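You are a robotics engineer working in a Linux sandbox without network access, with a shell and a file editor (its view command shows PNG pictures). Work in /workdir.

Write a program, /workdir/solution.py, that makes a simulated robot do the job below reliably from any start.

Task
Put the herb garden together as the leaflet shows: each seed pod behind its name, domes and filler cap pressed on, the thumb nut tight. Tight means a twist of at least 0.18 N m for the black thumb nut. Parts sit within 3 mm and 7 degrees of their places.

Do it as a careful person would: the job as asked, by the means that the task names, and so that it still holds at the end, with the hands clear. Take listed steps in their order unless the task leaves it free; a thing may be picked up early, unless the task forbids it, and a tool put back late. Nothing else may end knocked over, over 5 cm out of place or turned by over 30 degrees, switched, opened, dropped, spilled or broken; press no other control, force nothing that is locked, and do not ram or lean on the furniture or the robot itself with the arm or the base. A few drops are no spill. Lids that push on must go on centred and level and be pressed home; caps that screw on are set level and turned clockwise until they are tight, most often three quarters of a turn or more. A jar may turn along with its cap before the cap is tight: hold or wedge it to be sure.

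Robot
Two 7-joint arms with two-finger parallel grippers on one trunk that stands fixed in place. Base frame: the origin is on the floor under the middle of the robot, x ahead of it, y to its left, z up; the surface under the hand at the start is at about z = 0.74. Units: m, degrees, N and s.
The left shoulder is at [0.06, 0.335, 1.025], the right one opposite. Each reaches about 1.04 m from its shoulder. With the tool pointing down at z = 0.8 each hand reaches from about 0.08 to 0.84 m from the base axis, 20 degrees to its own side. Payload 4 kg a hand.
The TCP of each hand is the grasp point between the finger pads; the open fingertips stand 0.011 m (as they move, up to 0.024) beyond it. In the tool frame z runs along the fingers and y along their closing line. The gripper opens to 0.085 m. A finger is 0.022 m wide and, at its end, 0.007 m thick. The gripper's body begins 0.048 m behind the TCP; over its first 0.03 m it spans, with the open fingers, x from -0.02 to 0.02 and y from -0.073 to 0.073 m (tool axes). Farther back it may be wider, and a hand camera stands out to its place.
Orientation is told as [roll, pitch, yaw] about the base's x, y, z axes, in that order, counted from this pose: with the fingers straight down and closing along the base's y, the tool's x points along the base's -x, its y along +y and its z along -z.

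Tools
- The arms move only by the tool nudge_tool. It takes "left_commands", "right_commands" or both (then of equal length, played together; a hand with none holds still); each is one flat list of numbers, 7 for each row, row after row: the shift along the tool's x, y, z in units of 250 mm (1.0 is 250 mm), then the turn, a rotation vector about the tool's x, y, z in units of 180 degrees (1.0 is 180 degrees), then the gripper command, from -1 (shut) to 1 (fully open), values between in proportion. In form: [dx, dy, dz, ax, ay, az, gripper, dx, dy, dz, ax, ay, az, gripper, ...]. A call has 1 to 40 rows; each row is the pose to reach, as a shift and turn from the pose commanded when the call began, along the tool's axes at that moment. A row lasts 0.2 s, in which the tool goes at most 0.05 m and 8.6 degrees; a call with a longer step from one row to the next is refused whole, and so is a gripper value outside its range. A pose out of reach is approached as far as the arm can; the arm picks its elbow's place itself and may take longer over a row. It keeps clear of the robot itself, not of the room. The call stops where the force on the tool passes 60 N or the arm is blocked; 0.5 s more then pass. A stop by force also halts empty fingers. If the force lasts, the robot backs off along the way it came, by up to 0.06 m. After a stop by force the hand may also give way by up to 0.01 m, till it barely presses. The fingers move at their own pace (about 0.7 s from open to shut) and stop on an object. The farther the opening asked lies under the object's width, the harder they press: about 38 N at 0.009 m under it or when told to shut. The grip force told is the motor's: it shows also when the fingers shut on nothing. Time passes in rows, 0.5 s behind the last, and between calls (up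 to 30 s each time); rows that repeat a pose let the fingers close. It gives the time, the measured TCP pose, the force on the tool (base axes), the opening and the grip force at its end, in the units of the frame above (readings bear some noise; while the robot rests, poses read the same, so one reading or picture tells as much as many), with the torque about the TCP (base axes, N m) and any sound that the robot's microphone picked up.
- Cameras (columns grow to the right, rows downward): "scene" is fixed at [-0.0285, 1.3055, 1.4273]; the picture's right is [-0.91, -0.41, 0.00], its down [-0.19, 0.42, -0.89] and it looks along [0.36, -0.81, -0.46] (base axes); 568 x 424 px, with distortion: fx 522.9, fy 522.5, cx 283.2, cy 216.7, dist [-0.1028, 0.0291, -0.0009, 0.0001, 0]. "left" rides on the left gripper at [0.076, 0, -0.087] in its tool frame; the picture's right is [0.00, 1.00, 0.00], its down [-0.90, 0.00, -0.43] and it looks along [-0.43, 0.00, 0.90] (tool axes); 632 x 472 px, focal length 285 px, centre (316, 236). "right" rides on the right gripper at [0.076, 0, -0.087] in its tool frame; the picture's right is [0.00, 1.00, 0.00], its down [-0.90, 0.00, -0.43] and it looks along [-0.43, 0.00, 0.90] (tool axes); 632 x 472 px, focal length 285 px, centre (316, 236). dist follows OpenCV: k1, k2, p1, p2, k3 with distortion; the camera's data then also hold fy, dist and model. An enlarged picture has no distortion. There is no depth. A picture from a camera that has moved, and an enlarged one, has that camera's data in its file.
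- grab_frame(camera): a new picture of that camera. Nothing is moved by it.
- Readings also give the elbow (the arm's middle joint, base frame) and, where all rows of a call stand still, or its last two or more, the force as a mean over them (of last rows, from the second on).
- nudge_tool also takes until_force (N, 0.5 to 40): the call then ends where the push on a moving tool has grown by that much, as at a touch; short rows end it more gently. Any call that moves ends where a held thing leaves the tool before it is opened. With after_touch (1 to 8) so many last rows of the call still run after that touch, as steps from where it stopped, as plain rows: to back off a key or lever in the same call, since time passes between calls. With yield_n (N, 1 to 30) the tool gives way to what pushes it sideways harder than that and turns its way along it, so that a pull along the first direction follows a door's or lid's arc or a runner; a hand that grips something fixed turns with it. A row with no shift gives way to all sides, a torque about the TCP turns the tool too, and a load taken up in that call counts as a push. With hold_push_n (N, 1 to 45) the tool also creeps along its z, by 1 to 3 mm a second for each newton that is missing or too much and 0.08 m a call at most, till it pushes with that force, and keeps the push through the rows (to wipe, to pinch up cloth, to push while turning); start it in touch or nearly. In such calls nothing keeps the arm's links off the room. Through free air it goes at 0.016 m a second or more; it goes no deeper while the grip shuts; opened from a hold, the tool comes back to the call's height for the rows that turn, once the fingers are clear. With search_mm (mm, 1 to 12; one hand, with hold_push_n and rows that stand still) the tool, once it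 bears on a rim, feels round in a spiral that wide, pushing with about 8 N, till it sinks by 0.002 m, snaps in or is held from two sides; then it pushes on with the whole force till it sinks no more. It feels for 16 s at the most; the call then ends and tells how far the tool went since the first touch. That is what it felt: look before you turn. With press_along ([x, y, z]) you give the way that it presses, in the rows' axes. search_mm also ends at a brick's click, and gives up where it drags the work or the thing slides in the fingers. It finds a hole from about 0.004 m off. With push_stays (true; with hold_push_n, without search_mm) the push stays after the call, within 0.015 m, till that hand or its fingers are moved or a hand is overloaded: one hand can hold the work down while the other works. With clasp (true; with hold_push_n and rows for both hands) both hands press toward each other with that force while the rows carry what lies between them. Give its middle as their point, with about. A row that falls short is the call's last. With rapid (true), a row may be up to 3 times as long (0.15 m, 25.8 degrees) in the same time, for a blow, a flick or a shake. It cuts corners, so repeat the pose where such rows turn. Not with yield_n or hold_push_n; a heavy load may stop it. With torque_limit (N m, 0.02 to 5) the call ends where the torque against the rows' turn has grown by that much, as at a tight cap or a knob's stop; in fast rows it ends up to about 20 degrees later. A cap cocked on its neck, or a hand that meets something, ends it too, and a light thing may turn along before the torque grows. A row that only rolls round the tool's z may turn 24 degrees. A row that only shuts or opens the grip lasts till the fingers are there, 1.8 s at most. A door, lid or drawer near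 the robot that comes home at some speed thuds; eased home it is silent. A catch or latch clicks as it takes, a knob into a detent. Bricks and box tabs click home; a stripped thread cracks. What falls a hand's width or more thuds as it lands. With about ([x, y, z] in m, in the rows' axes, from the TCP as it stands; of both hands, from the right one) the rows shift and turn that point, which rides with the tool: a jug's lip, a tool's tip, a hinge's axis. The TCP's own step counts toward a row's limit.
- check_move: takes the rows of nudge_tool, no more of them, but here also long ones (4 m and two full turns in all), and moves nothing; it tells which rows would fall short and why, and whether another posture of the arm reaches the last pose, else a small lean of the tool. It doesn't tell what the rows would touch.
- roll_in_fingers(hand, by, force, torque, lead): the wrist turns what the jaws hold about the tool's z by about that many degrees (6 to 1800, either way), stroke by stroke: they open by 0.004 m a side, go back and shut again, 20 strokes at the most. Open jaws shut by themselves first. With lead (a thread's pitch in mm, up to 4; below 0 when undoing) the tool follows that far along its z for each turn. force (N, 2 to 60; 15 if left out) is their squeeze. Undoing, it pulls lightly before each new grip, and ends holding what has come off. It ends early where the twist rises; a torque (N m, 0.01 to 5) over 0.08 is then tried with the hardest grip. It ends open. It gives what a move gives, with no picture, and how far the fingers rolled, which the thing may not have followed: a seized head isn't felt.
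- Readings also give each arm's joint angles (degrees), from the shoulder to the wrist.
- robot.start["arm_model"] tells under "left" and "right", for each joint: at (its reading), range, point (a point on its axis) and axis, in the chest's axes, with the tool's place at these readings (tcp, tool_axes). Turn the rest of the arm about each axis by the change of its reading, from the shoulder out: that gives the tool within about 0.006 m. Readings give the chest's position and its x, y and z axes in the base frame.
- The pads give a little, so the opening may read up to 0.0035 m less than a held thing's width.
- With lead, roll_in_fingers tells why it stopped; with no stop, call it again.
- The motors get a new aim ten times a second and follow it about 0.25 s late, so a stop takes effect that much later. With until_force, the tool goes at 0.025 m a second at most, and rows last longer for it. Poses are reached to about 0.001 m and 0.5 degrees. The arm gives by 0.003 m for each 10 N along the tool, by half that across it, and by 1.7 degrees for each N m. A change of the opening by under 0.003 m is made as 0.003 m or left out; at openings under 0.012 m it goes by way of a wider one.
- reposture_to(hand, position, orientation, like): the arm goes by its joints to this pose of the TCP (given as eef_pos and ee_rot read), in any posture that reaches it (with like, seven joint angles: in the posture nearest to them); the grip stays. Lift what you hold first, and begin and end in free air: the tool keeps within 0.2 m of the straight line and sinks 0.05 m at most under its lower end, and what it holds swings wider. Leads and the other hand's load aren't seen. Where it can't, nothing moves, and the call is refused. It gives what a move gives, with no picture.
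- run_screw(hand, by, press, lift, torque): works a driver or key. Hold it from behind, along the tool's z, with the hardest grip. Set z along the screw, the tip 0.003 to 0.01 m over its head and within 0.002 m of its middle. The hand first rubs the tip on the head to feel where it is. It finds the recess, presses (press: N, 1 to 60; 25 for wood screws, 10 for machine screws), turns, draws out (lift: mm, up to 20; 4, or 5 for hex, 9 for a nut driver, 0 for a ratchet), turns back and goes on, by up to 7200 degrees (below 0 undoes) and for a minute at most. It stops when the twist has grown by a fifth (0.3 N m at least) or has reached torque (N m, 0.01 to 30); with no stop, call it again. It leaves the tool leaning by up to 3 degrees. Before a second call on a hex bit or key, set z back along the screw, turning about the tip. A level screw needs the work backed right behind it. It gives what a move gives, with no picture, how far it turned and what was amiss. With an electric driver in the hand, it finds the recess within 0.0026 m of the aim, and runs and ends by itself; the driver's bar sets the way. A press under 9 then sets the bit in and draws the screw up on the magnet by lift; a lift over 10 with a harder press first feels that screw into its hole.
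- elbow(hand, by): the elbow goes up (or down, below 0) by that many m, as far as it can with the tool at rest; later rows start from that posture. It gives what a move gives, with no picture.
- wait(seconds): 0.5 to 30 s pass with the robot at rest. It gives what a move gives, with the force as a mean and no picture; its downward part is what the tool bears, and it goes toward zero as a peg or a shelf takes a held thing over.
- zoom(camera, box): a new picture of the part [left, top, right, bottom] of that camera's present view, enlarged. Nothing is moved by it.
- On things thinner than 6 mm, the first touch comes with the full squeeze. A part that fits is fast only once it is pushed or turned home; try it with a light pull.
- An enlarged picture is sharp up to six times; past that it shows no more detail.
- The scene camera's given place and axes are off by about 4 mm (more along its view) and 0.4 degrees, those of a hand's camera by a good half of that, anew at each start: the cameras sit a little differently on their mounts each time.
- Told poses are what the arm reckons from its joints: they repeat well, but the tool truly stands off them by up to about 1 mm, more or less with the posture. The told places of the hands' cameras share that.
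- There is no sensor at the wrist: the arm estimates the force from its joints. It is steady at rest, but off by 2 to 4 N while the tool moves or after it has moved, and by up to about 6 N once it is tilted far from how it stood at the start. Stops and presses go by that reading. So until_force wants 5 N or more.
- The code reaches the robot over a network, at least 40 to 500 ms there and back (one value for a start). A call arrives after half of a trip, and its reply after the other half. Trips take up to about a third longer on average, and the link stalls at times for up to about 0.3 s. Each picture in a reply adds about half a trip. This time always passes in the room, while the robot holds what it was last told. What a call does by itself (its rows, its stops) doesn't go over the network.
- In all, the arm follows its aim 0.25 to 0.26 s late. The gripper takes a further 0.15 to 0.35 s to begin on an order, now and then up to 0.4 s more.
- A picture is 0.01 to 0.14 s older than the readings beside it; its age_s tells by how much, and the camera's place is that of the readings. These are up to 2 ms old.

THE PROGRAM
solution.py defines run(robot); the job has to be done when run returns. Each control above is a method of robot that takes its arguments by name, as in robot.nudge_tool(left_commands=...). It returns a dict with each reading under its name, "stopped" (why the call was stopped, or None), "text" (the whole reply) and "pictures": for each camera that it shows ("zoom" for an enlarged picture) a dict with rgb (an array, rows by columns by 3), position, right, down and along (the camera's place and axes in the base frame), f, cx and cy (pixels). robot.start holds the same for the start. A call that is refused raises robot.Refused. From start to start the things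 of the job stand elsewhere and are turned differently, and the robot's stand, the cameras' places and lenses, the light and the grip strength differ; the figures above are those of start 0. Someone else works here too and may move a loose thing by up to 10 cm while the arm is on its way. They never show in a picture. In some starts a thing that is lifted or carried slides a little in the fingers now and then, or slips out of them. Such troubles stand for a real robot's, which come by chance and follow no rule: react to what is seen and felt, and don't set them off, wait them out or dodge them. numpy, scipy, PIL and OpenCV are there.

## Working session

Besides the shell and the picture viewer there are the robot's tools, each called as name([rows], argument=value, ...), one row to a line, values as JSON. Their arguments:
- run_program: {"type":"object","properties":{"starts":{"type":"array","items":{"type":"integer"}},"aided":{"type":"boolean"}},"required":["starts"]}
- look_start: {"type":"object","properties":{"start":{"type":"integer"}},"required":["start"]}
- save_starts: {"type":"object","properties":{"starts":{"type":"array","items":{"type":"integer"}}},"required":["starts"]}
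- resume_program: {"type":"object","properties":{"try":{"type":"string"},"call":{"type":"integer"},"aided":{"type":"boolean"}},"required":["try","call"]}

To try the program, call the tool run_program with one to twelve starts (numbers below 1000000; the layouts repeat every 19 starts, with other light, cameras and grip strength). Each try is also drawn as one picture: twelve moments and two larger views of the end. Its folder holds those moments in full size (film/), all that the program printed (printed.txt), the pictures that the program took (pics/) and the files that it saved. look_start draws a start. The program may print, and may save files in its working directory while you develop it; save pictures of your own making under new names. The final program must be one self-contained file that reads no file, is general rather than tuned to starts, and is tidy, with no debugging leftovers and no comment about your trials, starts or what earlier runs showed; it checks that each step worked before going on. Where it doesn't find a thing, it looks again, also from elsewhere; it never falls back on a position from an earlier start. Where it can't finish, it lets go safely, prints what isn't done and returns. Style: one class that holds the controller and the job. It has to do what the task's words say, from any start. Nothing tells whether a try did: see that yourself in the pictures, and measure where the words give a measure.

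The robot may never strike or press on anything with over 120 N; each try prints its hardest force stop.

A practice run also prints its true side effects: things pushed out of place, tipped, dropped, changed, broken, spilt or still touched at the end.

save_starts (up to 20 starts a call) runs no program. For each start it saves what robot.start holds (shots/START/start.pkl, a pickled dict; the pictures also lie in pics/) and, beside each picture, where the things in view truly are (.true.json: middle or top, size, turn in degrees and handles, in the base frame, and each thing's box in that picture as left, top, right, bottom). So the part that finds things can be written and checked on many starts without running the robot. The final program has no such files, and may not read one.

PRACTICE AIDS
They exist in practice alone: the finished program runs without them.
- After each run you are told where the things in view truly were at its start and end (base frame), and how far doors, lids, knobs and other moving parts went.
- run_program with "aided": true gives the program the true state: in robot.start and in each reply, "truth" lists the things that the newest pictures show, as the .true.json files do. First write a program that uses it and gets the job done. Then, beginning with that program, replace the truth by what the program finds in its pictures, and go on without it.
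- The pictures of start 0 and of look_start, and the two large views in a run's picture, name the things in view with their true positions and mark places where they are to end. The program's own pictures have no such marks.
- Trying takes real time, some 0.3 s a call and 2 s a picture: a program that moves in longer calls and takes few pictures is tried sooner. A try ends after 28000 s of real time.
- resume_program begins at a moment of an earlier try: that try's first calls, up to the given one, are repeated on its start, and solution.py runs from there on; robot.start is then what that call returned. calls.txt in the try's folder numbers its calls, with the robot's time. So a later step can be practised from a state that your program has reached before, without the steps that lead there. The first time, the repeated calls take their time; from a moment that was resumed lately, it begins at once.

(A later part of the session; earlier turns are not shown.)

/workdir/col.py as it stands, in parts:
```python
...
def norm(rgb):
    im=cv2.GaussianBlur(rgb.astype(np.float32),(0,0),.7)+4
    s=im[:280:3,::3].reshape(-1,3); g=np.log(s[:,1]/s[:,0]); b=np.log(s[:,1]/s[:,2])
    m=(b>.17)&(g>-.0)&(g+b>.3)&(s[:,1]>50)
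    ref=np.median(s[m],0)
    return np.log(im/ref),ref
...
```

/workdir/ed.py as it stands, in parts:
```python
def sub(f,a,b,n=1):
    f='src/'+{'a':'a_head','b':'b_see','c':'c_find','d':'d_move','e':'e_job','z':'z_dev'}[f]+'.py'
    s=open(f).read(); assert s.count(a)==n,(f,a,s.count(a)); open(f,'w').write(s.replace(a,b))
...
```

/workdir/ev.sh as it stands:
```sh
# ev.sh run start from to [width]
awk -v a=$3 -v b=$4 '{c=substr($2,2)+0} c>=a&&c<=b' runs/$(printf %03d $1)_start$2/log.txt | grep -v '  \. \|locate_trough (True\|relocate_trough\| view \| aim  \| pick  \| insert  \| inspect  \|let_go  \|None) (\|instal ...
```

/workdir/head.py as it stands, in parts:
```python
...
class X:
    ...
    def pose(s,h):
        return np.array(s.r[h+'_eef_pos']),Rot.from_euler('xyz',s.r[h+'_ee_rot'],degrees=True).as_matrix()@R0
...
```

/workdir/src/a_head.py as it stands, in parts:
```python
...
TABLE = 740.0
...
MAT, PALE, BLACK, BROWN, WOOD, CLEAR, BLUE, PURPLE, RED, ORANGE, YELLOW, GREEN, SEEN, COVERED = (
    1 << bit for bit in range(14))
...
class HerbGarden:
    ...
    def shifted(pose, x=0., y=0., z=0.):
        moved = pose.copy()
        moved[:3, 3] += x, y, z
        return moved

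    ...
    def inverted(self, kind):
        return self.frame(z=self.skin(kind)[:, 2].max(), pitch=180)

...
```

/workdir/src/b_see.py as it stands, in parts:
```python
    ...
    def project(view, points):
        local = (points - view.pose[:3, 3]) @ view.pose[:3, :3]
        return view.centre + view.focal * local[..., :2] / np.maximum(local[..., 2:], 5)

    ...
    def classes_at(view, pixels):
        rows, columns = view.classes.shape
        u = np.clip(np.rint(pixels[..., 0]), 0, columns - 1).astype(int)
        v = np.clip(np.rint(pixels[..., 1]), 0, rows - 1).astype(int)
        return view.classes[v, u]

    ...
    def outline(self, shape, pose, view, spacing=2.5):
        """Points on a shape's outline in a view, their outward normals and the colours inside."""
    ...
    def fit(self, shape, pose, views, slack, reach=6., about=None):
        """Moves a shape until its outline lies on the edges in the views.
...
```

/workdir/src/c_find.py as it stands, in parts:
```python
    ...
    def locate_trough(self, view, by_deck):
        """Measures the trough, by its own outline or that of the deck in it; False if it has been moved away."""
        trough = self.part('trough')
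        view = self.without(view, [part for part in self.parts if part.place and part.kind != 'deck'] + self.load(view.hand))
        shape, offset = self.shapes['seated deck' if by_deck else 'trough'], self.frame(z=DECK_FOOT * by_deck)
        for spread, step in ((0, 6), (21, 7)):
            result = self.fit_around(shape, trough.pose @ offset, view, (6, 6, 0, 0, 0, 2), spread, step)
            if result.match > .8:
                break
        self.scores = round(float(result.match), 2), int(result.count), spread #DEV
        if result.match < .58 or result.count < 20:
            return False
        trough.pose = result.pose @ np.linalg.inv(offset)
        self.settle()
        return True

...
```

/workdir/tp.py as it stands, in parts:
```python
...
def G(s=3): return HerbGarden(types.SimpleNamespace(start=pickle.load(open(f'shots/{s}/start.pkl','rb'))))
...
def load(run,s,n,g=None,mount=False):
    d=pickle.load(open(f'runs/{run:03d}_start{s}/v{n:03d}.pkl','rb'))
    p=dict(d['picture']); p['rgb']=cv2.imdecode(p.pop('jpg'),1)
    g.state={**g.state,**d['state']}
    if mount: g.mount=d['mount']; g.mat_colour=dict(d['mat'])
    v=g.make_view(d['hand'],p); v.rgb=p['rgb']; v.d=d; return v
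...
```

```bash
cd /workdir; sed -n 1,290p src/e_job.py
```

```text
    # ---------------------------------------------------------------- planning

    def grasp(self, part, turn, lean):
        """The tool's pose that holds a part, with the jaws at this turn and leaning about their line."""
        grip = GRIPS[part.kind]
        tip = self.fingertip(grip.width)
        if not self.tipped(part.pose):
            angle = np.radians(lean)
            bite = (grip.pinch[2] - grip.tip - 11 * abs(np.sin(angle))) / np.cos(angle)
            return part.pose @ self.tool_pose(*grip.pinch, 0, lean, turn) @ self.frame(z=bite - tip)
        pose = part.pose @ self.tool_pose(0, 0, max(grip.pinch[2] - 8, 13), 0, lean, turn) @ self.frame(z=5 - tip)
        floor = self.apply(part.pose, self.skin(part.kind))[:, 2].min()
        return self.shifted(pose, z=max(0, floor + 2 - self.bottom(pose, self.hand_boxes(grip.width)[:1])))

    def awkwardness(self, hand, pose, climb):
        return self.strain(hand, pose) + self.strain(hand, self.shifted(pose, z=climb))

    def crowding(self, cloud, pose, gaps, least=3.5):
        room = min(self.room(cloud, pose, self.hand_boxes(gap), .5) for gap in gaps)
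        room = min(room, self.bottom(pose, self.hand_boxes(0)[10:]) - TABLE - 10)
        return np.inf if room < least else 30 / room - 1

    def plan_put(self, hand, hold, place, swing, cloud):
        """The cost and turn of the best way to set a held part into a place, with the jaws level."""
        on_stud = place.kind == 'nut' and place.base
        if on_stud and hold[2, 2] > -.995:
            return np.inf, None
        width, options = GRIPS[place.kind].width, []
        for turn in place.turns:
            pose = self.seat(place, turn) @ np.linalg.inv(hold)
            if abs(pose[2, 1]) < .13:
                options.append((self.awkwardness(hand, pose, place.entry + 15)
                                + abs(self.swing(hand, pose) - (300 if on_stud else swing)) / 90, turn, pose))
        best = np.inf, None
        for cost, turn, pose in sorted(options, key=lambda option: option[0]):
            if cost < best[0]:
                cost += self.crowding(cloud, pose, (width, width + RELEASE), 1 if self.held[hand] else 3.5)
                best = min(best, (cost, turn), key=lambda option: option[0])
        return best

    def plan_pick(self, part, place, cloud):
        """The best hand, turn, lean and opening to take a part with for a place, or None.

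        A part that is to be tipped by a quarter turn is best held so that the hand leans half of it at either end.
        """
        grip, ideal = GRIPS[part.kind], 45 * (self.tipped(part.pose) + self.tipped(place.pose))
        leans = dict.fromkeys(side * ideal + lean for lean in LEANS for side in (1, -1))
        turns = [turn for turn in grip.turns if abs((part.pose @ self.frame(yaw=turn))[2, 1]) < .13]
        options = []
        for turn, lean in product(turns, leans):
            pose = self.grasp(part, turn, lean)
            for hand in HANDS:
                cost = (self.awkwardness(hand, pose, 50) + abs(abs(lean) - ideal) / 5 + (hand != self.working)
                        + abs(self.swing(hand, pose) - self.swing(hand, self.tool(hand))) / 120
                        + 8 * (part.kind == 'hood' and turn != grip.turns[0]))
                options.append(Record(hand=hand, turn=turn, lean=lean, pose=pose, cost=cost, place=place))
        best, hopeless = Record(cost=np.inf), set()
        for option in sorted(options, key=lambda option: option.cost):
            if option.cost >= best.cost:
                break
            family = option.hand, option.lean, part.kind in ROUND or option.turn
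            if family in hopeless:
                continue
            crowding, option.opening = min(
                (self.crowding(cloud, option.pose, (grip.width, grip.width + spare)) + extra, grip.width + spare)
                for spare, extra in ((16, 0), (9, 2)))
            option.cost += crowding
            if option.cost < best.cost:
                cost, _ = self.plan_put(option.hand, np.linalg.inv(option.pose) @ part.pose, place,
                                        self.swing(option.hand, option.pose), cloud)
                if cost == np.inf:
                    hopeless.add(family)
                option.cost += cost
                best = min(best, option, key=lambda option: option.cost)
        return best if best.cost < np.inf else None

    def plan(self, part, place):
        """The plan to take a part to its place or, if one grip won't do, a stage nearer to it; or None.

        A fallen part is first stood up. Where that can't be done at once, it is laid down so that it can.
        """
        cloud, tipped = self.obstacles(part), self.tipped(part.pose)
        direct = not tipped and self.plan_pick(part, place, cloud)
        if direct:
            return direct
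        standing = self.standing_places(part)

        def set_upright(thing):
            return next(filter(None, (self.plan_pick(thing, spot, cloud) for spot in standing)), None)

        plan = tipped < 2 and set_upright(part)
        if plan or not tipped:
            return plan
        options = []
        for spot in self.lying_places(part):
            plan = self.plan_pick(part, spot, cloud)
            sequel = plan and set_upright(spot)
            if sequel:
                options.append((plan.cost + sequel.cost, plan))
        return min(options, key=lambda option: option[0], default=(0, None))[1]

    def seat(self, place, turn):
        base = place.base.pose if place.base else np.eye(4)
        if place.kind == 'nut' and place.base:
            return self.frame(*self.apply(base, place.pose[:3, 3]), yaw=turn)
        return base @ place.pose @ self.frame(yaw=turn)

    def free_spots(self, part, stances):
        """Places on the mat where a part has room in one of these stances; those that both hands reach first."""
        things, skin = KDTree(self.obstacles(part)[:, :2]), self.skin(part.kind)[::7]
        spots = np.array([spot for spot in product(range(280, 700, 20), range(-500, 501, 20))
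                          if cv2.pointPolygonTest(self.mat, spot, True) > 50], float)
        far = np.max([np.linalg.norm(spots - shoulder[:2], axis=1) for shoulder in SHOULDERS.values()], axis=0)
        handy = -np.maximum(far - 660, 0) / 2 - abs(spots[:, 0] - 480) / 20
        options = []
        for stance in stances:
            foot = spots[:, None] + self.apply(stance, skin)[:, :2]
            free = np.minimum(things.query(foot, distance_upper_bound=70)[0].min(axis=1), 70)
            inside = foot[..., 0].min(axis=1) - self.mat[:, 0].min()
            worth = free + handy + 50 * np.minimum(np.minimum(free, inside) - 15, 0)
            for _ in range(3):
                best = worth.argmax()
                options.append((worth[best], self.shifted(stance, *spots[best], TABLE)))
                worth[np.linalg.norm(spots - spots[best], axis=1) < 100] = -np.inf
        return [Record(kind=part.kind, base=None, pose=pose, entry=20,
                       turns=(0,) if part.kind in LARGE else GRIPS[part.kind].turns)
                for _, pose in sorted(options, key=lambda option: -option[0])]

    def standing_places(self, part):
        """Where to put a part down upright, or to change the grip on it."""
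        turns = range(0, 360, 30) if part.kind in LARGE else (0,)
        places = self.free_spots(part, [self.frame(yaw=turn) for turn in turns])[:18]
        if part.kind == 'post':
            places.insert(0, Record(kind='post', base=None, pose=self.shifted(self.part('holder').pose, z=HOLDER_FLOOR),
                                    entry=HOLDER_TOP - HOLDER_FLOOR, turns=GRIPS['post'].turns))
        return places

    def lying_places(self, part):
        lying = self.lying(part.kind)
        return self.free_spots(part, [self.frame(yaw=turn) @ lying for turn in (70, 110, 180, 250, 290)])

    # ---------------------------------------------------------------- handling

    def approach(self, part, place):
        """Brings a hand's open fingers just over a part; returns the plan for it, or None if it has moved."""
        if part.upset:
            hand = HANDS[int(part.pose[1, 3] < 0)]
            self.relocate(part, list(islice(self.views_of(hand, part), 2)))
        plan = self.plan(part, place)
        if plan is None:
            self.make_room(part)
            return None
        hand, by_head = plan.hand, part.kind == 'post' and not self.tipped(part.pose)
        lookout = self.shifted(plan.pose, z=45) @ self.frame(-50 * by_head)
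        self.travel(hand, self.above(hand, lookout, plan.opening), plan.opening)
        for allowed in (6, 3):
            before = part.pose
            if by_head:
                if not self.locate_top(hand, part):
                    self.forget(part)
                    raise self.Setback('the post is no longer where it was')
            else:
                view = self.look(hand)
                if not self.locate(part, view):
                    part.upset = self.tipped(part.pose) > 0
                    if not part.upset:
                        self.relocate(part, [view])
                    return None
            if np.linalg.norm(part.pose[:3, 3] - before[:3, 3]) > allowed:
                return None
            if allowed == 6:
                plan.pose = self.grasp(part, plan.turn, plan.lean)
                low = self.bottom(plan.pose, self.hand_boxes(plan.opening))
                self.descend(hand, self.shifted(plan.pose, z=self.top(part) + 8 - low))
        return plan

    def make_room(self, part):
        """Moves aside a small loose part that stands in the way of the fingers."""
        tree = KDTree(self.apply(part.pose, self.skin(part.kind)))
        near = [(tree.query(self.apply(other.pose, self.skin(other.kind)))[0].min(), other) for other in self.parts
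                if other.kind in ROUND and not other.place and other is not part]
        for distance, other in sorted(near, key=lambda option: option[0]):
            spot = self.standing_places(other)[0]
            if distance < 60 and self.plan(other, spot):
                hand, spot = self.pick(other, spot)
                self.insert(hand, spot)
                self.release(hand, spot)
                return
        raise self.Setback(f'no hand can get at the {part.kind}')

    def pick(self, part, place):
        """Takes a part for a place. Returns the hand and the place it can bring the part to."""
        plan = next(filter(None, (self.approach(part, place) for _ in range(7))), None)
        if plan is None:
            raise self.Setback(f'the {part.kind} could not be measured')
        hand, grip = plan.hand, GRIPS[part.kind]
        if self.lower(hand, plan.pose) > 2.5 and self.lower(hand, plan.pose) > 2.5:
            raise self.Setback(f'the fingers met something on their way round the {part.kind}')
        self.grip(hand, grip.width - grip.squeeze)
        if not -4 < self.gap(hand) - grip.width < 2.5 or self.state[hand + '_grip_force'] < 5:
            self.grip(hand, plan.opening)
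            raise self.Setback(f'the fingers did not get hold of the {part.kind}')
        hold = np.linalg.inv(self.tool(hand)) @ part.pose
        hold[1, 3] -= self.apply(hold, grip.pinch)[1]
        origin = Record(kind=part.kind, base=None, pose=part.pose, entry=HOLDER_TOP, turns=(0,))
        self.held[hand] = Record(part=part, pose=hold, gap=self.gap(hand), origin=origin)
        return hand, plan.place

    def descend(self, hand, goal):
        """Goes across at the present height, then down to the goal."""
        start = self.tool(hand)
        corner = self.within_reach(hand, self.shifted(goal, z=max(0, start[2, 3] - goal[2, 3])))
        path = self.line(hand, start, corner, 25)
        if np.linalg.norm(corner[:2, 3] - start[:2, 3]) > 10:
            path.append(corner)
        self.follow(hand, path + [self.within_reach(hand, pose) for pose in self.line(hand, corner, goal, 18)])

    def aim(self, hand, place):
        """Measures the held part and its place from close by; returns the tool's pose that seats it."""
        hold = self.held[hand]
        for _ in range(4):
            _, turn = self.plan_put(hand, hold.pose, place, self.swing(hand, self.tool(hand)), self.obstacles())
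            if turn is None:
                raise self.Setback(f'the {place.kind} cannot be brought to its place as it is held')
            planned = self.seat(place, turn) @ np.linalg.inv(hold.pose)
            aside, height = {'deck': (45, 150), 'hood': (45, 10), 'nut': (70, 10)}.get(place.kind, (50, 10))
            lookout = self.shifted(planned, z=place.entry + height) @ self.frame(-aside)
            self.travel(hand, self.above(hand, lookout, self.gap(hand)))
            view = self.look(hand)
            self.locate_held(hand, view)
            if place.base and not self.locate_trough(view, by_deck=place.on == 'deck'):
                self.relocate_trough(self.overview(HANDS[hand == 'left'], SURVEY_SPOTS[:2] + OTHER_SPOTS[1:2]))
                continue
            if place.base and place.on in ('post', 'hood') and not self.locate_top(hand, place.base):
                continue
            hold.seat = self.seat(place, turn)
            goal = hold.seat @ np.linalg.inv(hold.pose)
            if np.linalg.norm(goal[:3, 3] - planned[:3, 3]) < 10:
                return goal
        raise self.Setback(f'the place of the {place.kind} could not be measured')

    def insert(self, hand, place):
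        """Brings the held part into its place, feeling for the way if it catches on a rim.

        The hood would swing in the fingers under that push, so it is lifted and aimed anew instead.
        """
        for _ in range(4):
            goal = self.aim(hand, place)
            self.travel(hand, self.shifted(goal, z=place.entry + 16))
            self.move(hand, self.shifted(goal, z=place.entry + 7))
            leeway = max(min(place.entry / 2, 4), place.entry / 4) + 2
            goal = self.shifted(goal, z=-2)
            if self.lower(hand, goal) < leeway:
                return
            if place.kind != 'hood':
                self.push(hand, 10, 2, search_mm=4)
                if self.lower(hand, self.shifted(self.tool(hand), z=goal[2, 3] - self.tool(hand)[2, 3])) < leeway:
                    return
        raise self.Setback(f'the {place.kind} did not go into its place')

    def release(self, hand, place):
        """Opens the fingers round the held part, which now stands at this place."""
        hold, self.held[hand] = self.held[hand], None
        hold.part.pose = self.shifted(hold.seat, *(self.tool(hand) @ hold.pose - hold.seat)[:2, 3])
        if place.base:
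            hold.part.place, place.part = place, hold.part
            self.settle()
        else:
            hold.part.upset = place.kind in ROUND
        self.grip(hand, GRIPS[place.kind].width + RELEASE)

    def reach_over(self, hand, point, opening):
        """Brings the fingertips, pointing down and at this opening, over a point; returns the pose that touches it."""
        yaw = self.heading(-self.tool(hand)[:3, 0])
        touch = self.tool_pose(*point + (0, 0, self.fingertip(opening)), yaw=yaw)
        over = self.shifted(touch, z=20)
        if np.linalg.norm((touch - self.tool(hand))[:2, 3]) < 25:
            self.move(hand, self.shifted(self.tool(hand), z=(over - self.tool(hand))[2, 3]))
        else:
            self.travel(hand, self.above(hand, over, max(opening, self.gap(hand))))
        self.grip(hand, opening)
        self.descend(hand, self.shifted(touch, z=10))
        return touch

    def press_home(self, place):
        """Presses on top of a part with the shut fingers till it snaps in."""
        hand, part = place.hand, place.part
        for _ in range(3):
            touch = self.reach_over(hand, np.r_[part.pose[:2, 3], self.top(part)], 0)
            if self.lower(hand, self.shifted(touch, z=-4)) < 14:
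```

```bash
cd /workdir; sed -n 291,540p src/e_job.py; cat src/z_dev.py src/x_run.py; cat t43.py t38.py
```

```text
                self.push(hand, 45, 12)
            if self.snaps > place.snaps:
                return
            self.inspect(hand, part)
        print(f'The {part.kind} was pressed and is seen in its place, but no snap was heard.')

    def draw_near(self, hand):
        """Slides the trough, by the handle of the deck in it, to where the hands reach all its places."""
        trough = self.part('trough')
        needs = [('right', (*hole, 170)) for hole in PLANT_HOLES]
        needs += [('left', (*FILLER_HOLE, 170)), ('left', (*DIPSTICK_HOLE, 190)), ('left', (0, SOCKET_Y, 260))]
        cloud = self.obstacles(trough)
        boxes = np.array([[body.corners.min(axis=0), body.corners.max(axis=0)] for body in self.shapes['trough']])

        def shortfall(shift):
            """How far places lie beyond both hands, and beyond the hand on their parts' side."""
            both = usual = 0
            for side, spot in needs:
                pose = self.tool_pose(*self.apply(trough.pose, spot) + (*shift, 0))
                excess = {arm: np.linalg.norm(self.wrist(arm, pose)) - FARTHEST for arm in HANDS}
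                both, usual = max(both, min(excess.values()) + 25), max(usual, excess[side] + 15)
            return 20 * both + 3 * usual

        def room(shift):
            return self.room(cloud, self.shifted(trough.pose, *shift), boxes)

        shifts = np.array(list(product(range(0, -280, -10), range(-180, 181, 10))), float)
        costs = [shortfall(shift) + np.linalg.norm(shift) for shift in shifts]
        least, best = min(room((0, 0)) - 1, 12), (np.inf, None)
        for cost, shift in sorted(zip(costs, shifts), key=lambda option: option[0]):
            if cost < best[0] and room(shift) > least:
                cost += 4 * max(0, least + 13 - room(shift))
                if cost < best[0] and all(room(shift * share) > least for share in np.linspace(0, 1, 8)):
                    best = cost, shift
        if best[1].any():
            trough.pose = self.shifted(trough.pose, *best[1])
            self.move(hand, self.shifted(self.tool(hand), *best[1]), 10)

    def turn(self, hand, angle, opening, sink=0., step=24., **options):
        count = int(np.ceil(abs(angle) / step))
        rows = [((0, 0, sink * share), (0, 0, angle * share), opening) for share in np.arange(1, count + 1) / count]
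        return self.nudge(hand, rows, **options)

    def resists(self, hand):
        """Twists the nut on with the hardest grip and tells if it took a tight nut's twist.

        The arm's own reckoning of the torque drifts, so the twist is what drops away as the fingers open.
        """
        width = GRIPS['nut'].width
        self.grip(hand, width - 12)
        self.turn(hand, 20, width - 12, step=4)
        torque = self.state[hand + '_wrist_torque'][2]
        self.grip(hand, width + 12)
        return torque - self.state[hand + '_wrist_torque'][2] > TIGHT

    def tighten(self, place):
        """Runs the nut down the stud, with a grip so light that it slips when the nut seats, then tightens it."""
        hand, width = place.hand, GRIPS['nut'].width
        light, wide = width - 4, width + 12
        grip_point = self.apply(place.part.pose, (0, 0, 3.5))
        height = grip_point[2] + self.fingertip(width)
        if np.linalg.norm((self.tool(hand)[:3, 3] - grip_point)[:2]) > 25:
            touch = self.reach_over(hand, grip_point + (0, 0, 20), wide)
            self.lower(hand, self.shifted(touch, z=height + 3 - touch[2, 3]))
        resisted = 0
        for stroke in range(16):
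            self.grip(hand, wide)
            sink = min(self.tool(hand)[2, 3] - height, 2)
            self.turn(hand, self.swing(hand, self.tool(hand)) - 330, wide, sink)
            self.grip(hand, light)
            if abs(self.gap(hand) - width) > 2:
                self.forget(place.part)
                raise self.Setback('the nut came off the stud')
            self.turn(hand, 260, light)
            resisted = resisted + 1 if stroke > 4 and self.resists(hand) else 0
            if resisted == 2:
                return
        raise self.Setback('the nut did not get tight')

    def straighten(self, hood):
        """Turns the hood back in line with the trough, as the nut drags it round by its play."""
        plan, grip = self.plan_pick(hood, hood.place, self.obstacles(hood)), GRIPS['hood']
        if plan is None:
            raise self.Setback('no hand can get at the hood')
        hand = plan.hand
        for attempt in range(3):
            self.travel(hand, self.above(hand, self.shifted(plan.pose, z=90), plan.opening), plan.opening)
            pose, askew = self.locate_hood(hood, self.look(hand))
            self.spy(hand) #DEV
            if abs(askew) < (1.7, 1.7, 3.5)[attempt]:
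                return
            goal = self.grasp(Record(kind='hood', pose=pose), plan.turn, plan.lean)
            self.descend(hand, self.shifted(goal, z=25))
            if self.lower(hand, goal) > 2.5:
                raise self.Setback('the fingers met something on their way round the hood')
            self.grip(hand, grip.width - grip.squeeze)
            axis = self.frame(*self.apply(pose, (0, HUB_Y, 0)))
            turns = np.linspace(0, -askew - np.sign(askew) * (POST_TWIST + attempt), 6)[1:]
            self.follow(hand, [axis @ self.frame(yaw=turn) @ np.linalg.inv(axis) @ self.tool(hand) for turn in turns])
            self.grip(hand, plan.opening)
        raise self.Setback('the hood stays askew')

    def bring(self, place):
        """Fetches a part and sets it into its place, by way of the table if one grip won't do."""
        for _ in range(5):
            loose = [part for part in self.parts if part.kind == place.kind and not part.place]
            if not loose:
                raise self.Setback(f'no {place.kind} was found')
            hand, goal = self.pick(min(loose, key=lambda part: (not self.tipped(part.pose), part.pose[0, 3])), place)
            place.hand, place.snaps = hand, self.snaps
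            self.insert(hand, goal)
            if goal is place:
                break
            self.release(hand, goal)
        else:
            raise self.Setback(f'no hand can bring the {place.kind} to its place')
        if place.kind == 'deck':
            self.draw_near(hand)
        elif place.kind in SNAP_ON and self.snaps == place.snaps:
            self.push(hand, 22)
        elif place.kind == 'nut':
            self.turn(hand, self.swing(hand, self.tool(hand)) - 45, self.opening[hand], step=20, hold_push_n=5)
            place.pose = self.frame(0, HUB_Y, HUB_TOP)
        self.release(hand, place)

    def install(self, place):
        """Does one step of the leaflet, or what is left of it."""
        place.base = self.part(place.on)
        if not place.part:
            self.bring(place)
        if place.kind in SNAP_ON and self.snaps == place.snaps:
            self.press_home(place)
        elif place.kind == 'nut':
            self.tighten(place)
        self.inspect(place.hand, place.part)
        if place.kind == 'nut':
            self.straighten(place.base)

    def inspect(self, hand, part):
        """Makes sure that a part sits in its place, with a look from the side if one from above leaves doubt."""
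        if np.linalg.norm((self.tool(hand) - part.pose)[:2, 3]) < 60:
            self.rise(hand, 45)
            if self.is_seated(part, self.look(hand)):
                return
        if not any(self.is_seated(part, view) for view in self.views_of(hand, part)):
            self.forget(part)
            raise self.Setback(f'the {part.kind} is not seen in its place')

    # ---------------------------------------------------------------- the job

    def read_labels(self, views):
        """The herb that each plant hole is labelled with."""
        deck, votes = self.part('deck'), np.zeros((len(PLANT_HOLES), len(HERBS)))
        for (row, (x, _)), view in product(enumerate(PLANT_HOLES), views):
            spots = [(x + dx, LABEL_Y + dy, DECK_TOP) for dx, dy in product(range(-22, 23, 4), (-5, 0, 5))]
            classes = self.classes_at(view, self.project(view, self.apply(deck.pose, spots)))
            votes[row] += [np.count_nonzero(classes & colour) for colour in HERBS.values()]
        return [list(HERBS)[column] for column in linear_sum_assignment(-votes)[1]]

    def places(self, herbs):
        """The leaflet's steps, in its order. `entry` is how deep a part goes in once it meets its place."""
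        def place(kind, base, x, y, z, entry, turns=ANY_TURN):
            return Record(kind=kind, on=base, base=None, part=None, pose=self.frame(x, y, z), entry=entry, turns=turns)

        return [
            place('deck', 'trough', 0, 0, DECK_FOOT, 8, (0,)),
            *[place('basket', 'deck', *hole, DECK_TOP - 40, 40) for hole in PLANT_HOLES],
            *[place(herb, 'deck', *hole, DECK_TOP - 24, 40) for herb, hole in zip(herbs, PLANT_HOLES)],
            *[place('dome', 'deck', *hole, DECK_TOP + 9, 7) for hole in PLANT_HOLES],
            place('cap', 'deck', *FILLER_HOLE, DECK_TOP - 8, 8),
            place('dipstick', 'deck', *DIPSTICK_HOLE, DECK_TOP - 50.5, 50),
            place('post', 'trough', 0, SOCKET_Y, POST_FOOT, RIM - POST_FOOT, (0, 90, 180, 270)),
            place('hood', 'post', 0, -HUB_Y, SHOULDER, STUD_TOP - SHOULDER, (0,)),
            place('nut', 'hood', 0, HUB_Y, HUB_TOP + 6, 5)]

    def set_down(self, hand):
        """Puts what a hand holds on the mat, upright if that can be done, or back where it was taken."""
        hold, cloud = self.held[hand], self.obstacles()
        places = self.standing_places(hold.part) + ([] if hold.part.kind in LARGE else self.lying_places(hold.part))
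        within_reach = (place for place in places if self.plan_put(hand, hold.pose, place, 180, cloud)[1] is not None)
        for place in (*islice(within_reach, 2), hold.origin):
            try:
                self.insert(hand, place)
                return self.release(hand, place)
            except self.Setback:
                if place is hold.origin or not self.held[hand]:
                    raise

    def let_go(self):
        """Sets down what a hand holds and lifts the working hand clear."""
        for hand in HANDS:
            if self.held[hand]:
                self.set_down(hand)
        if self.working:
            self.grip(self.working, min(self.gap(self.working) + RELEASE, WIDEST))
            self.rise(self.working, 30)

    def recover(self):
        """Frees the hands after a setback, makes sure of the loose things and looks for those that are missing."""
        self.let_go()
        views = self.overview('right', SURVEY_SPOTS) + self.overview('left', SURVEY_SPOTS)
        self.review(views)
        self.complete(views, KIT, upset=True)

    def persist(self, task, remedy):
        """Runs a task, and again after the remedy whenever it meets with a setback."""
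        for attempt in range(1, ATTEMPTS + 1):
            try:
                if attempt > 1:
                    remedy()
                return task()
            except self.Setback as setback:
                if attempt == ATTEMPTS:
                    raise
                print(f'Trying again, as {setback}.')

    def run(self):
        done = 0
        self.steps = self.places(HERBS)
        try:
            self.steps = self.places(self.read_labels(self.persist(self.survey, lambda: None)))
            for place in self.steps:
                self.persist(lambda: self.install(place), self.recover)
                done += 1
        except self.Setback as setback:
            print(f'Giving up, as {setback}. Not done:', ', '.join(place.kind for place in self.steps[done:]))
        else:
            print('The herb garden is put together.')
        try:
            self.persist(self.withdraw, lambda: None)
        except self.Setback as setback:
            print(f'The hands could not be cleared, as {setback}.')

    def withdraw(self):
        if any(self.held.values()):
            self.let_go()
        if self.working:
            self.park(self.working)


def run(robot):
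    HerbGarden(robot).run()


import pickle, time, traceback, warnings; warnings.simplefilter('ignore')
class Dev(HerbGarden):
    n=0
    def __init__(s,robot):
        s.logf=open('log.txt','w'); s.T0=time.time(); s.truths={}; s.tag=''; s.ncall=0
        super().__init__(robot)
    def log(s,*a): print(f"{s.state['t']:.0f} c{s.ncall}",*a,file=s.logf,flush=True)
    def call(s,control,**kw):
        s.ncall+=1
        try: r=super().call(control,**kw)
        except s.Setback as e: s.log('REFUSED',e); raise
        heard=[l for l in r['text'].split('\n') if l.startswith('heard')]
        if control=='nudge_tool':
            h='left' if 'left_commands' in kw else 'right'; o={k:v for k,v in kw.items() if 'commands' not in k and k!='press_along'}
            s.log('  .',h[0],len(kw[h+'_commands'])//7,o or '',(np.array(r[h+'_eef_pos'])*1000).round(1).tolist(),r[h+'_ee_rot'],'F',r[h+'_ft_force'],'Tz',r[h+'_wrist_torque'][2],'g',round(r[h+'_finger_gap']*1000,1),r[h+'_grip_force'],'q7',r[h+'_joint angles'][6],(r['stopped'] or '')[:110],heard or '')
        return r
    def make_view(s,hand,picture):
        v=super().make_view(hand,picture); v.n=s.n
        d=dict(picture); d['jpg']=cv2.imencode('.png',d.pop('rgb'))[1]
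        hold=s.held[hand]
        pickle.dump(dict(hand=hand,picture=d,state={k:x for k,x in s.state.items() if k not in('pictures','arm_model')},mount=s.mount,tag=s.tag,mat=dict(s.mat_colour),
            parts=[(p.kind,p.pose,bool(p.place)) for p in s.parts],hold=hold and (hold.part.kind,hold.pose)),open(f'v{s.n:03d}.pkl','wb'))
        s.log('view',s.n,hand,s.tag); s.n+=1
        return v
    def spy(s,hand):
        T={t['name'].split()[-1]:t for t in s.state.get('truth',[])}
        s.log('SPY',*[f"{k}{[round(x*1000) for x in T[k]['centre']]} y{T[k]['yaw']} t{T[k]['tilt']}" for k in('trough','post','hood','nut') if k in T])
def ps(p): return np.r_[p[:3,3],Rotation.from_matrix(p[:3,:3]).as_euler('xyz',degrees=True)].round(1).tolist()
def wrap(name,show=lambda s,a,r:''):
    f=getattr(HerbGarden,name)
    def w(s,*a,**k):
        old,s.tag=s.tag,name; t=time.time()
        try: r=f(s,*a,**k)
        except Exception as e: s.log(name,'RAISED',repr(e)[:150]); raise
        finally: s.tag=old
        s.log(name,show(s,a,r),f'({time.time()-t:.0f}s)'); return r
    setattr(Dev,name,w)
def tru(s,part):
    c=[t for t in s.state.get('truth',[]) if part.kind in t['name']]
    if not c: return ''
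    top=np.vstack([b.corners for b in s.shapes[part.kind]]); mid=s.apply(part.pose,(top.max(0)+top.min(0))/2)
    t=min(c,key=lambda t:np.linalg.norm(np.array(t['centre'])*1000-mid))
    return f"err{(mid-np.array(t['centre'])*1000).round(1).tolist()} yaw{t['yaw']} tilt{t['tilt']}"
wrap('survey',lambda s,a,r:([(p.kind,ps(p.pose)) for p in s.parts],s.missing(),{h:ps(m) for h,m in s.mount.items()}))
wrap('plan',lambda s,a,r:(a[0].kind,r and (r.hand,r.turn,r.lean,r.opening,round(float(r.cost),1),'' if r.place.base else (s.tipped(r.place.pose),ps(r.place.pose)[:3]))))
wrap('locate',lambda s,a,r:(a[0].kind,bool(r),s.scores,ps(a[0].pose),tru(s,a[0])))
wrap('relocate',lambda s,a,r:(a[0].kind,s.tipped(a[0].pose),ps(a[0].pose),tru(s,a[0])))
wrap('locate_held',lambda s,a,r:(ps(s.held[a[0]].pose),tru(s,s.held[a[0]].part)))
wrap('locate_top',lambda s,a,r:(a[1].kind,r,s.scores,ps(a[1].pose),tru(s,a[1])))
wrap('locate_trough',lambda s,a,r:(r,s.scores,ps(s.part('trough').pose),tru(s,s.part('trough'))))
wrap('relocate_trough',lambda s,a,r:(s.scores,ps(s.part('trough').pose),tru(s,s.part('trough'))))
wrap('is_seated',lambda s,a,r:(a[0].kind,bool(r),s.scores.tolist(),tru(s,a[0])))
wrap('locate_hood',lambda s,a,r:(round(float(r[1]),1),s.scores.tolist()))
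wrap('resists',lambda s,a,r:r)
wrap('recover',lambda s,a,r:(s.missing(),[(p.kind,ps(p.pose),tru(s,p)) for p in s.parts if not p.place and(s.tipped(p.pose) or p.upset or p.pose[2,3]>750)]))
wrap('install',lambda s,a,r:a[0].kind+' ================')
for n in('make_room','let_go','inspect','pick','aim','insert','draw_near','tighten','press_home','straighten'): wrap(n)
def run(robot):
    g=Dev(robot)
    try: g.run()
    except Exception:
        g.log(traceback.format_exc()); print(traceback.format_exc()[-150:])
from tp import *
ims=[]
for s,n,xy in((37,64,(400,40)),(37,65,(400,40)),(20,52,(400,180)),(20,53,(400,180))):
    g=G(s%19); v=load(20,s,n,g,True); P=g.shifted(g.inverted('basil'),*xy,TABLE)
    r=g.fit(g.shapes['basil'],P,[v],(4,4,0,0,0,0),6); print(s,n,ps(r.pose),r.match,r.sharp,g.likeness(g.shapes['basil'],r.pose,v))
    u=g.project(v,r.pose[:3,3]-(0,0,25)); R=70
    c=lambda im,k:cv2.resize(cv2.getRectSubPix(im,(2*R*k,2*R*k),(float(u[0]*k),float(u[1]*k))),(420,420),interpolation=cv2.INTER_NEAREST)
    ims+=[c(draw(g,v,[('basil',r.pose)],3),3),c(cls(v),1)]
tile(ims,4)
from tp import *
import sys,re
# replays the recoveries of a run: t38.py run start [fromcall] [tocall]
run,s=int(sys.argv[1]),int(sys.argv[2]); lo=int(sys.argv[3]) if len(sys.argv)>3 else 0; hi=int(sys.argv[4]) if len(sys.argv)>4 else 1e9
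L=open(f'runs/{run:03d}_start{s}/log.txt').read().split('\n'); cur=[]; why=''
for l in L:
    if 'install RAISED' in l: why=l.split('Setback')[1]
    m=re.search(r'c(\d+) view (\d+) \w+ recover',l)
    if m: cur.append(int(m[2])); c=int(m[1])
    elif ' recover (' in l:
        if lo<=c<=hi and ('slipped' in why or len(sys.argv)>5):
            t=time.time(); g=G(s%19); V=[load(run,s,n,g,True) for n in cur[:8]]
            g.parts=[Record(kind=q,pose=p,place=pl and Record(part=1),upset=False) for q,p,pl in V[0].d['parts']]
            g.steps=[Record(part=next((p for p in g.parts if p.kind=='deck' and p.place),None))]; g.settle=lambda:None
            g.mat=g.find_mat(V); m0=g.missing(); P0={id(p):(p.kind,p.pose) for p in g.parts}; keep=list(g.parts)
            g.review(V); m1=g.missing(); n=len(g.parts)
            print(s,c,why,'missing',m0,'dropped',[(p.kind,ps(p.pose)[:3]) for p in keep if not any(p is q for q in g.parts)],'moved',[(p.kind,np.linalg.norm((p.pose-P0[id(p)][1])[:3,3]).round(1)) for p in g.parts if np.linalg.norm((p.pose-P0[id(p)][1])[:3,3])>3])
            g.take_stock(V,m1,True)
            print('     found',[(p.kind,g.tipped(p.pose),np.round(ps(p.pose)).tolist()) for p in g.parts[n:]],'still',g.missing(),f'{time.time()-t:.0f}s',flush=True)
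        cur=[]
```

```bash
cd /workdir; cat tp.py; cat > t44.py <<'E'
from tp import *
for s,n,xy in((37,64,(400,40)),(37,65,(400,40)),(20,52,(400,180)),(20,53,(400,180))):
    g=G(s%19); v=load(20,s,n,g,True); P=g.shifted(g.inverted('basil'),*xy,TABLE)
    sh=g.shapes['basil']
    r=g.fit(sh,P,[v],(4,4,0,0,0,0),6); pose=r.pose
    points, normals, colours, owner = g.outline(sh, pose, v)
    pixel = np.linalg.norm(points - v.pose[:3, 3], axis=1, keepdims=True) / v.focal
    inside = g.classes_at(v, g.project(v, points - np.clip(2.5 * pixel, 2.5, 5) * normals))
    outside = g.classes_at(v, g.project(v, points + np.clip(2 * pixel, 3.5, 5) * normals))
    for o in (0,1):
        m=owner==o
        print(s,n,o,m.sum(),'in',np.mean(inside[m]&colours[m]>0).round(2),'inmat',np.mean(inside[m]&MAT>0).round(2),'out',np.mean(outside[m]&colours[m]>0).round(2),'inbrown',np.mean(inside[m]&(BROWN|BLACK)>0).round(2))
E
python t44.py
```

```text
import warnings; warnings.simplefilter("ignore")
import pickle,numpy as np,cv2,time,types
from scipy.spatial.transform import Rotation
src=''.join(open('src/'+f).read() for f in('a_head.py','b_see.py','c_find.py','d_move.py','e_job.py'))
exec(src)
def G(s=3): return HerbGarden(types.SimpleNamespace(start=pickle.load(open(f'shots/{s}/start.pkl','rb'))))
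def pv(g,f,hand='left',gap=.085):
    p=pickle.load(open(f,'rb'))
    Rc=np.c_[p['right'],p['down'],p['along']]; M=np.array([[0,1,0],[-.9025,0,-.4307],[-.4307,0,.9025]]).T
    R=Rc@M.T; t=np.array(p['position'])-R@[.076,0,-.087]
    g.state=dict(g.state); g.state[hand+'_eef_pos']=t; g.state[hand+'_ee_rot']=Rotation.from_matrix(R@np.diag([-1,1,-1.])).as_euler('xyz',degrees=True); g.state[hand+'_finger_gap']=gap
    v=g.make_view(hand,p); v.rgb=p['rgb']; return v
def draw(g,v,items,sc=1,im=None):
    im=cv2.resize(v.rgb[:,:,::-1],None,fx=sc,fy=sc,interpolation=cv2.INTER_CUBIC) if im is None else im
    for shape,pose in items:
        P,N,C,B=g.outline(g.shapes[shape] if isinstance(shape,str) else shape,pose,v)
        px=g.project(v,P); ok=g.classes_at(v,px)&SEEN>0
        for (a,b),o in zip((px+.5)*sc-.5,ok):
            if abs(a)<5000 and abs(b)<5000: cv2.circle(im,(int(a*8),int(b*8)),7,(255,0,255) if o else (255,255,0),-1,cv2.LINE_AA,3)
    return im
def cls(v):
    im=np.zeros((*v.classes.shape,3),np.uint8)
    for c,col in((SEEN,(128,0,128)),(MAT,(60,110,60)),(PALE,(230,230,230)),(BLACK,(70,70,70)),(BROWN,(20,60,110)),(WOOD,(100,160,200)),(CLEAR,(255,220,150)),(BLUE,(255,0,0)),(PURPLE,(220,0,160)),(RED,(0,0,255)),(ORANGE,(0,130,255)),(YELLOW,(0,240,255)),(GREEN,(0,255,0))): im[v.classes&c>0]=col
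    return im
def tile(ims,n,f='v/m1.png',sc=1):
    ims=[cv2.resize(i,None,fx=sc,fy=sc,interpolation=cv2.INTER_AREA) for i in ims]
    while len(ims)%n: ims.append(ims[0]*0)
    cv2.imwrite(f,np.vstack([np.hstack(ims[i:i+n]) for i in range(0,len(ims),n)]))
def ps(p): return np.r_[p[:3,3],Rotation.from_matrix(p[:3,:3]).as_euler('xyz',degrees=True)].round(2).tolist()
def resid(g,kind,pose,v,reach=2.5):
    shape=g.shapes[kind]; P,N,C,B=g.outline(shape,pose,v); ok=g.classes_at(v,g.project(v,P))&SEEN>0; B=B[ok]
    e=g.edges(shape,pose,v,reach); sc=e.strength*np.exp(-.5*(e.offsets/1.2)**2); k=sc.argmax(1); i=np.arange(len(k)); o=e.offsets[i,k]; good=sc[i,k]>.05
    n=e.normals@pose[:3,:3]; out=[]
    for b in np.unique(B):
        m=good&(B==b)
        if m.sum()<8: continue
        A=np.c_[n[m,0],n[m,1],n[m,0]**2,n[m,1]**2]; x=np.linalg.solve(A.T@A+.05*np.eye(4),A.T@o[m]); out.append(f'{b}:{x.round(1).tolist()}')
    return ' '.join(out)
def load(run,s,n,g=None,mount=False):
    d=pickle.load(open(f'runs/{run:03d}_start{s}/v{n:03d}.pkl','rb'))
    p=dict(d['picture']); p['rgb']=cv2.imdecode(p.pop('jpg'),1)
    g.state={**g.state,**d['state']}
    if mount: g.mount=d['mount']; g.mat_colour=dict(d['mat'])
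    v=g.make_view(d['hand'],p); v.rgb=p['rgb']; v.d=d; return v
HerbGarden.note=lambda s,k,p,sc:sc>.3 and getattr(s,'verbose',0) and print('   ',k,ps(p),round(sc,2))
HerbGarden.log=HerbGarden.spy=lambda *a:None
37 64 0 21 in 0.0 inmat 0.0 out 0.0 inbrown 1.0
37 64 1 44 in 1.0 inmat 0.0 out 0.0 inbrown 1.0
37 65 0 21 in 0.0 inmat 0.0 out 0.0 inbrown 1.0
37 65 1 41 in 1.0 inmat 0.0 out 0.0 inbrown 1.0
20 52 0 21 in 0.0 inmat 0.0 out 0.0 inbrown 1.0
20 52 1 42 in 1.0 inmat 0.0 out 0.0 inbrown 1.0
20 53 0 21 in 0.0 inmat 0.0 out 0.0 inbrown 1.0
20 53 1 42 in 1.0 inmat 0.0 out 0.0 inbrown 1.0
```

```bash
cd /workdir; for f in runs/01[5-9]_*/log.txt runs/020_*/log.txt; do grep -H "locate_trough" $f | grep -v relocate | grep -E "\((0\.[0-7][0-9]*|0\.8), " | sed 's/np\.//g' | cut -c1-220; done | head -60
```

```text
runs/018_start54/log.txt:536 c277 locate_trough (True, (0.8, 133, 21), [510.3, 25.7, 740.0, -0.0, 0.0, -174.6], 'err[-2.0, -2.7, 0.0] yaw-175.0 tilt0') (1s)
runs/019_start23/log.txt:3643 c1354 locate_trough (False, (0.56, 48, 21), [517.2, 75.2, 740.0, -0.0, 0.0, -85.7], '') (0s)
runs/019_start23/log.txt:3668 c1364 locate_trough (True, (0.67, 58, 21), [515.4, 74.1, 740.0, -0.0, 0.0, -84.8], '') (0s)
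runs/019_start37/log.txt:1300 c576 locate_trough (False, (0.0, 0, 21), [551.7, -64.9, 740.0, 0.0, -0.0, 7.0], 'err[0.4, 0.5, 0.0] yaw7.0 tilt0') (0s)
runs/019_start37/log.txt:1320 c586 locate_trough (False, (0.0, 0, 21), [550.9, -65.1, 740.0, 0.0, -0.0, 7.0], 'err[-0.3, 0.3, 0.0] yaw7.0 tilt0') (0s)
runs/019_start37/log.txt:1342 c596 locate_trough (False, (0.0, 0, 21), [550.9, -64.7, 740.0, 0.0, -0.0, 7.1], 'err[-0.4, 0.7, 0.0] yaw7.0 tilt0') (0s)
runs/019_start37/log.txt:1363 c606 locate_trough (False, (0.0, 0, 21), [551.0, -64.9, 740.0, 0.0, -0.0, 7.0], 'err[-0.3, 0.5, 0.0] yaw7.0 tilt0') (0s)
runs/020_start37/log.txt:98 c45 locate_trough (True, (0.61, 49, 21), [713.2, -35.8, 740.0, 0.0, -0.0, 7.5], 'err[-64.2, -8.4, 0.0] yaw8.0 tilt0') (0s)
```

```bash
cd /workdir; sh ev.sh 019 37 555 612 200 | head -70; echo; sh ev.sh 019 23 1345 1370 200 | head -30
```

```text
ev.sh: line 2: printf: 019: invalid octal number
awk: fatal: cannot open file `runs/001_start37/log.txt' for reading: No such file or directory
ev.sh: line 2: printf: 019: invalid octal number
awk: fatal: cannot open file `runs/001_start23/log.txt' for reading: No such file or directory
```

```bash
cd /workdir; sh ev.sh 19 37 555 612 200 | head -70; echo; sh ev.sh 19 23 1345 1370 200 | head -30
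```

```text
c556 locate post True 0.86 1 0.82 487 252 748 70 90 0.0 err0 0 -0.1 yaw110 tilt90
c558 locate post True 0.86 0.78 0.72 486 254 748 70 90 0.0 err0 2 -0.1 yaw110 tilt90
c562 locate_held -130 0 20 77 -89 102.0 err0 0 -0.6 yaw-177 tilt90
c566 plan_pick post right 0 -62 34 13 
c569 locate post True 0.94 1 0.85 487 250 748 70 90 0.0 err1 -1 -0.1 yaw110 tilt90
c571 locate post True 0.93 1 0.9 487 250 748 70 90 0.0 err1 -1 -0.1 yaw110 tilt90
c576 locate_held 113 -1 82 179 -62 -179.9 err0 0 1.2 yaw97 tilt0
c576 locate_trough False 0 0 21 551 -64 740 0 0 7.0 err0 0 0.0 yaw7 tilt0
c586 locate_held 114 -1 82 179 -62 -179.8 err1 -1 1.0 yaw97 tilt0
c586 locate_trough False 0 0 21 550 -65 740 0 0 7.0 err0 0 0.0 yaw7 tilt0
c596 locate_held 115 0 82 179 -62 -179.8 err0 -1 1.1 yaw97 tilt1
c596 locate_trough False 0 0 21 550 -64 740 0 0 7.1 err0 0 0.0 yaw7 tilt0
c606 locate_held 115 0 82 179 -62 -179.7 err0 -1 0.8 yaw97 tilt1
c606 locate_trough False 0 0 21 551 -64 740 0 0 7.0 err0 0 0.0 yaw7 tilt0

c1345 recover basket post 527 -311 748 -70 90 0.0  dipstick 810 142 747 0 86 63.7 
c1345 plan_pick nut left 255 0 46 4 
c1348 locate nut True 1 1 0.91 453 308 740 0 0 0.0 
c1350 locate nut True 0.96 1 0.91 453 308 740 0 0 0.0 
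c1354 locate_held 0 0 28 179 0 74.9 
c1354 locate_trough False 0.56 48 21 517 75 740 0 0 -85.7 
c1364 locate_held 0 0 28 179 0 74.9 
c1365 locate_top hood True 0.87 80 680 -79 739 0 0 60.0 
```

```bash
cd /workdir; cat > p3.py <<'E'
from ed import *
sub('c',"""        if result.match < .58 or result.count < 20:
            return False
""","""        moved = np.linalg.norm((result.pose - trough.pose @ offset)[:3, 3]) > 4
        if result.match < (.7 if moved else .55) or result.count < 20:
            return False
""")
E
python p3.py; cp -r src src_021; sh mk.sh z_dev.py x_run.py; cat src/x_run.py | head; timeout 200 python dry.py 0 | tail -5
```

```text
def run(robot):
    g=Dev(robot)
    try: g.run()
    except Exception:
        g.log(traceback.format_exc()); print(traceback.format_exc()[-150:])
The herb garden is put together.
0 38s sim459 calls252 drag[-20. -20.] deck:r(2) bask:l(1) bask:r(1) bask:r(0) bask:r(0) basi:r(1) chiv:r-8(2) dill:r(0) thym:r(1) dome:r(9) dome:r(7) dome:r(6) dome:r(6) cap:l-8(11) dips:l-8(5) post:l(0) hood:l(0) nut:r(8) 0
```

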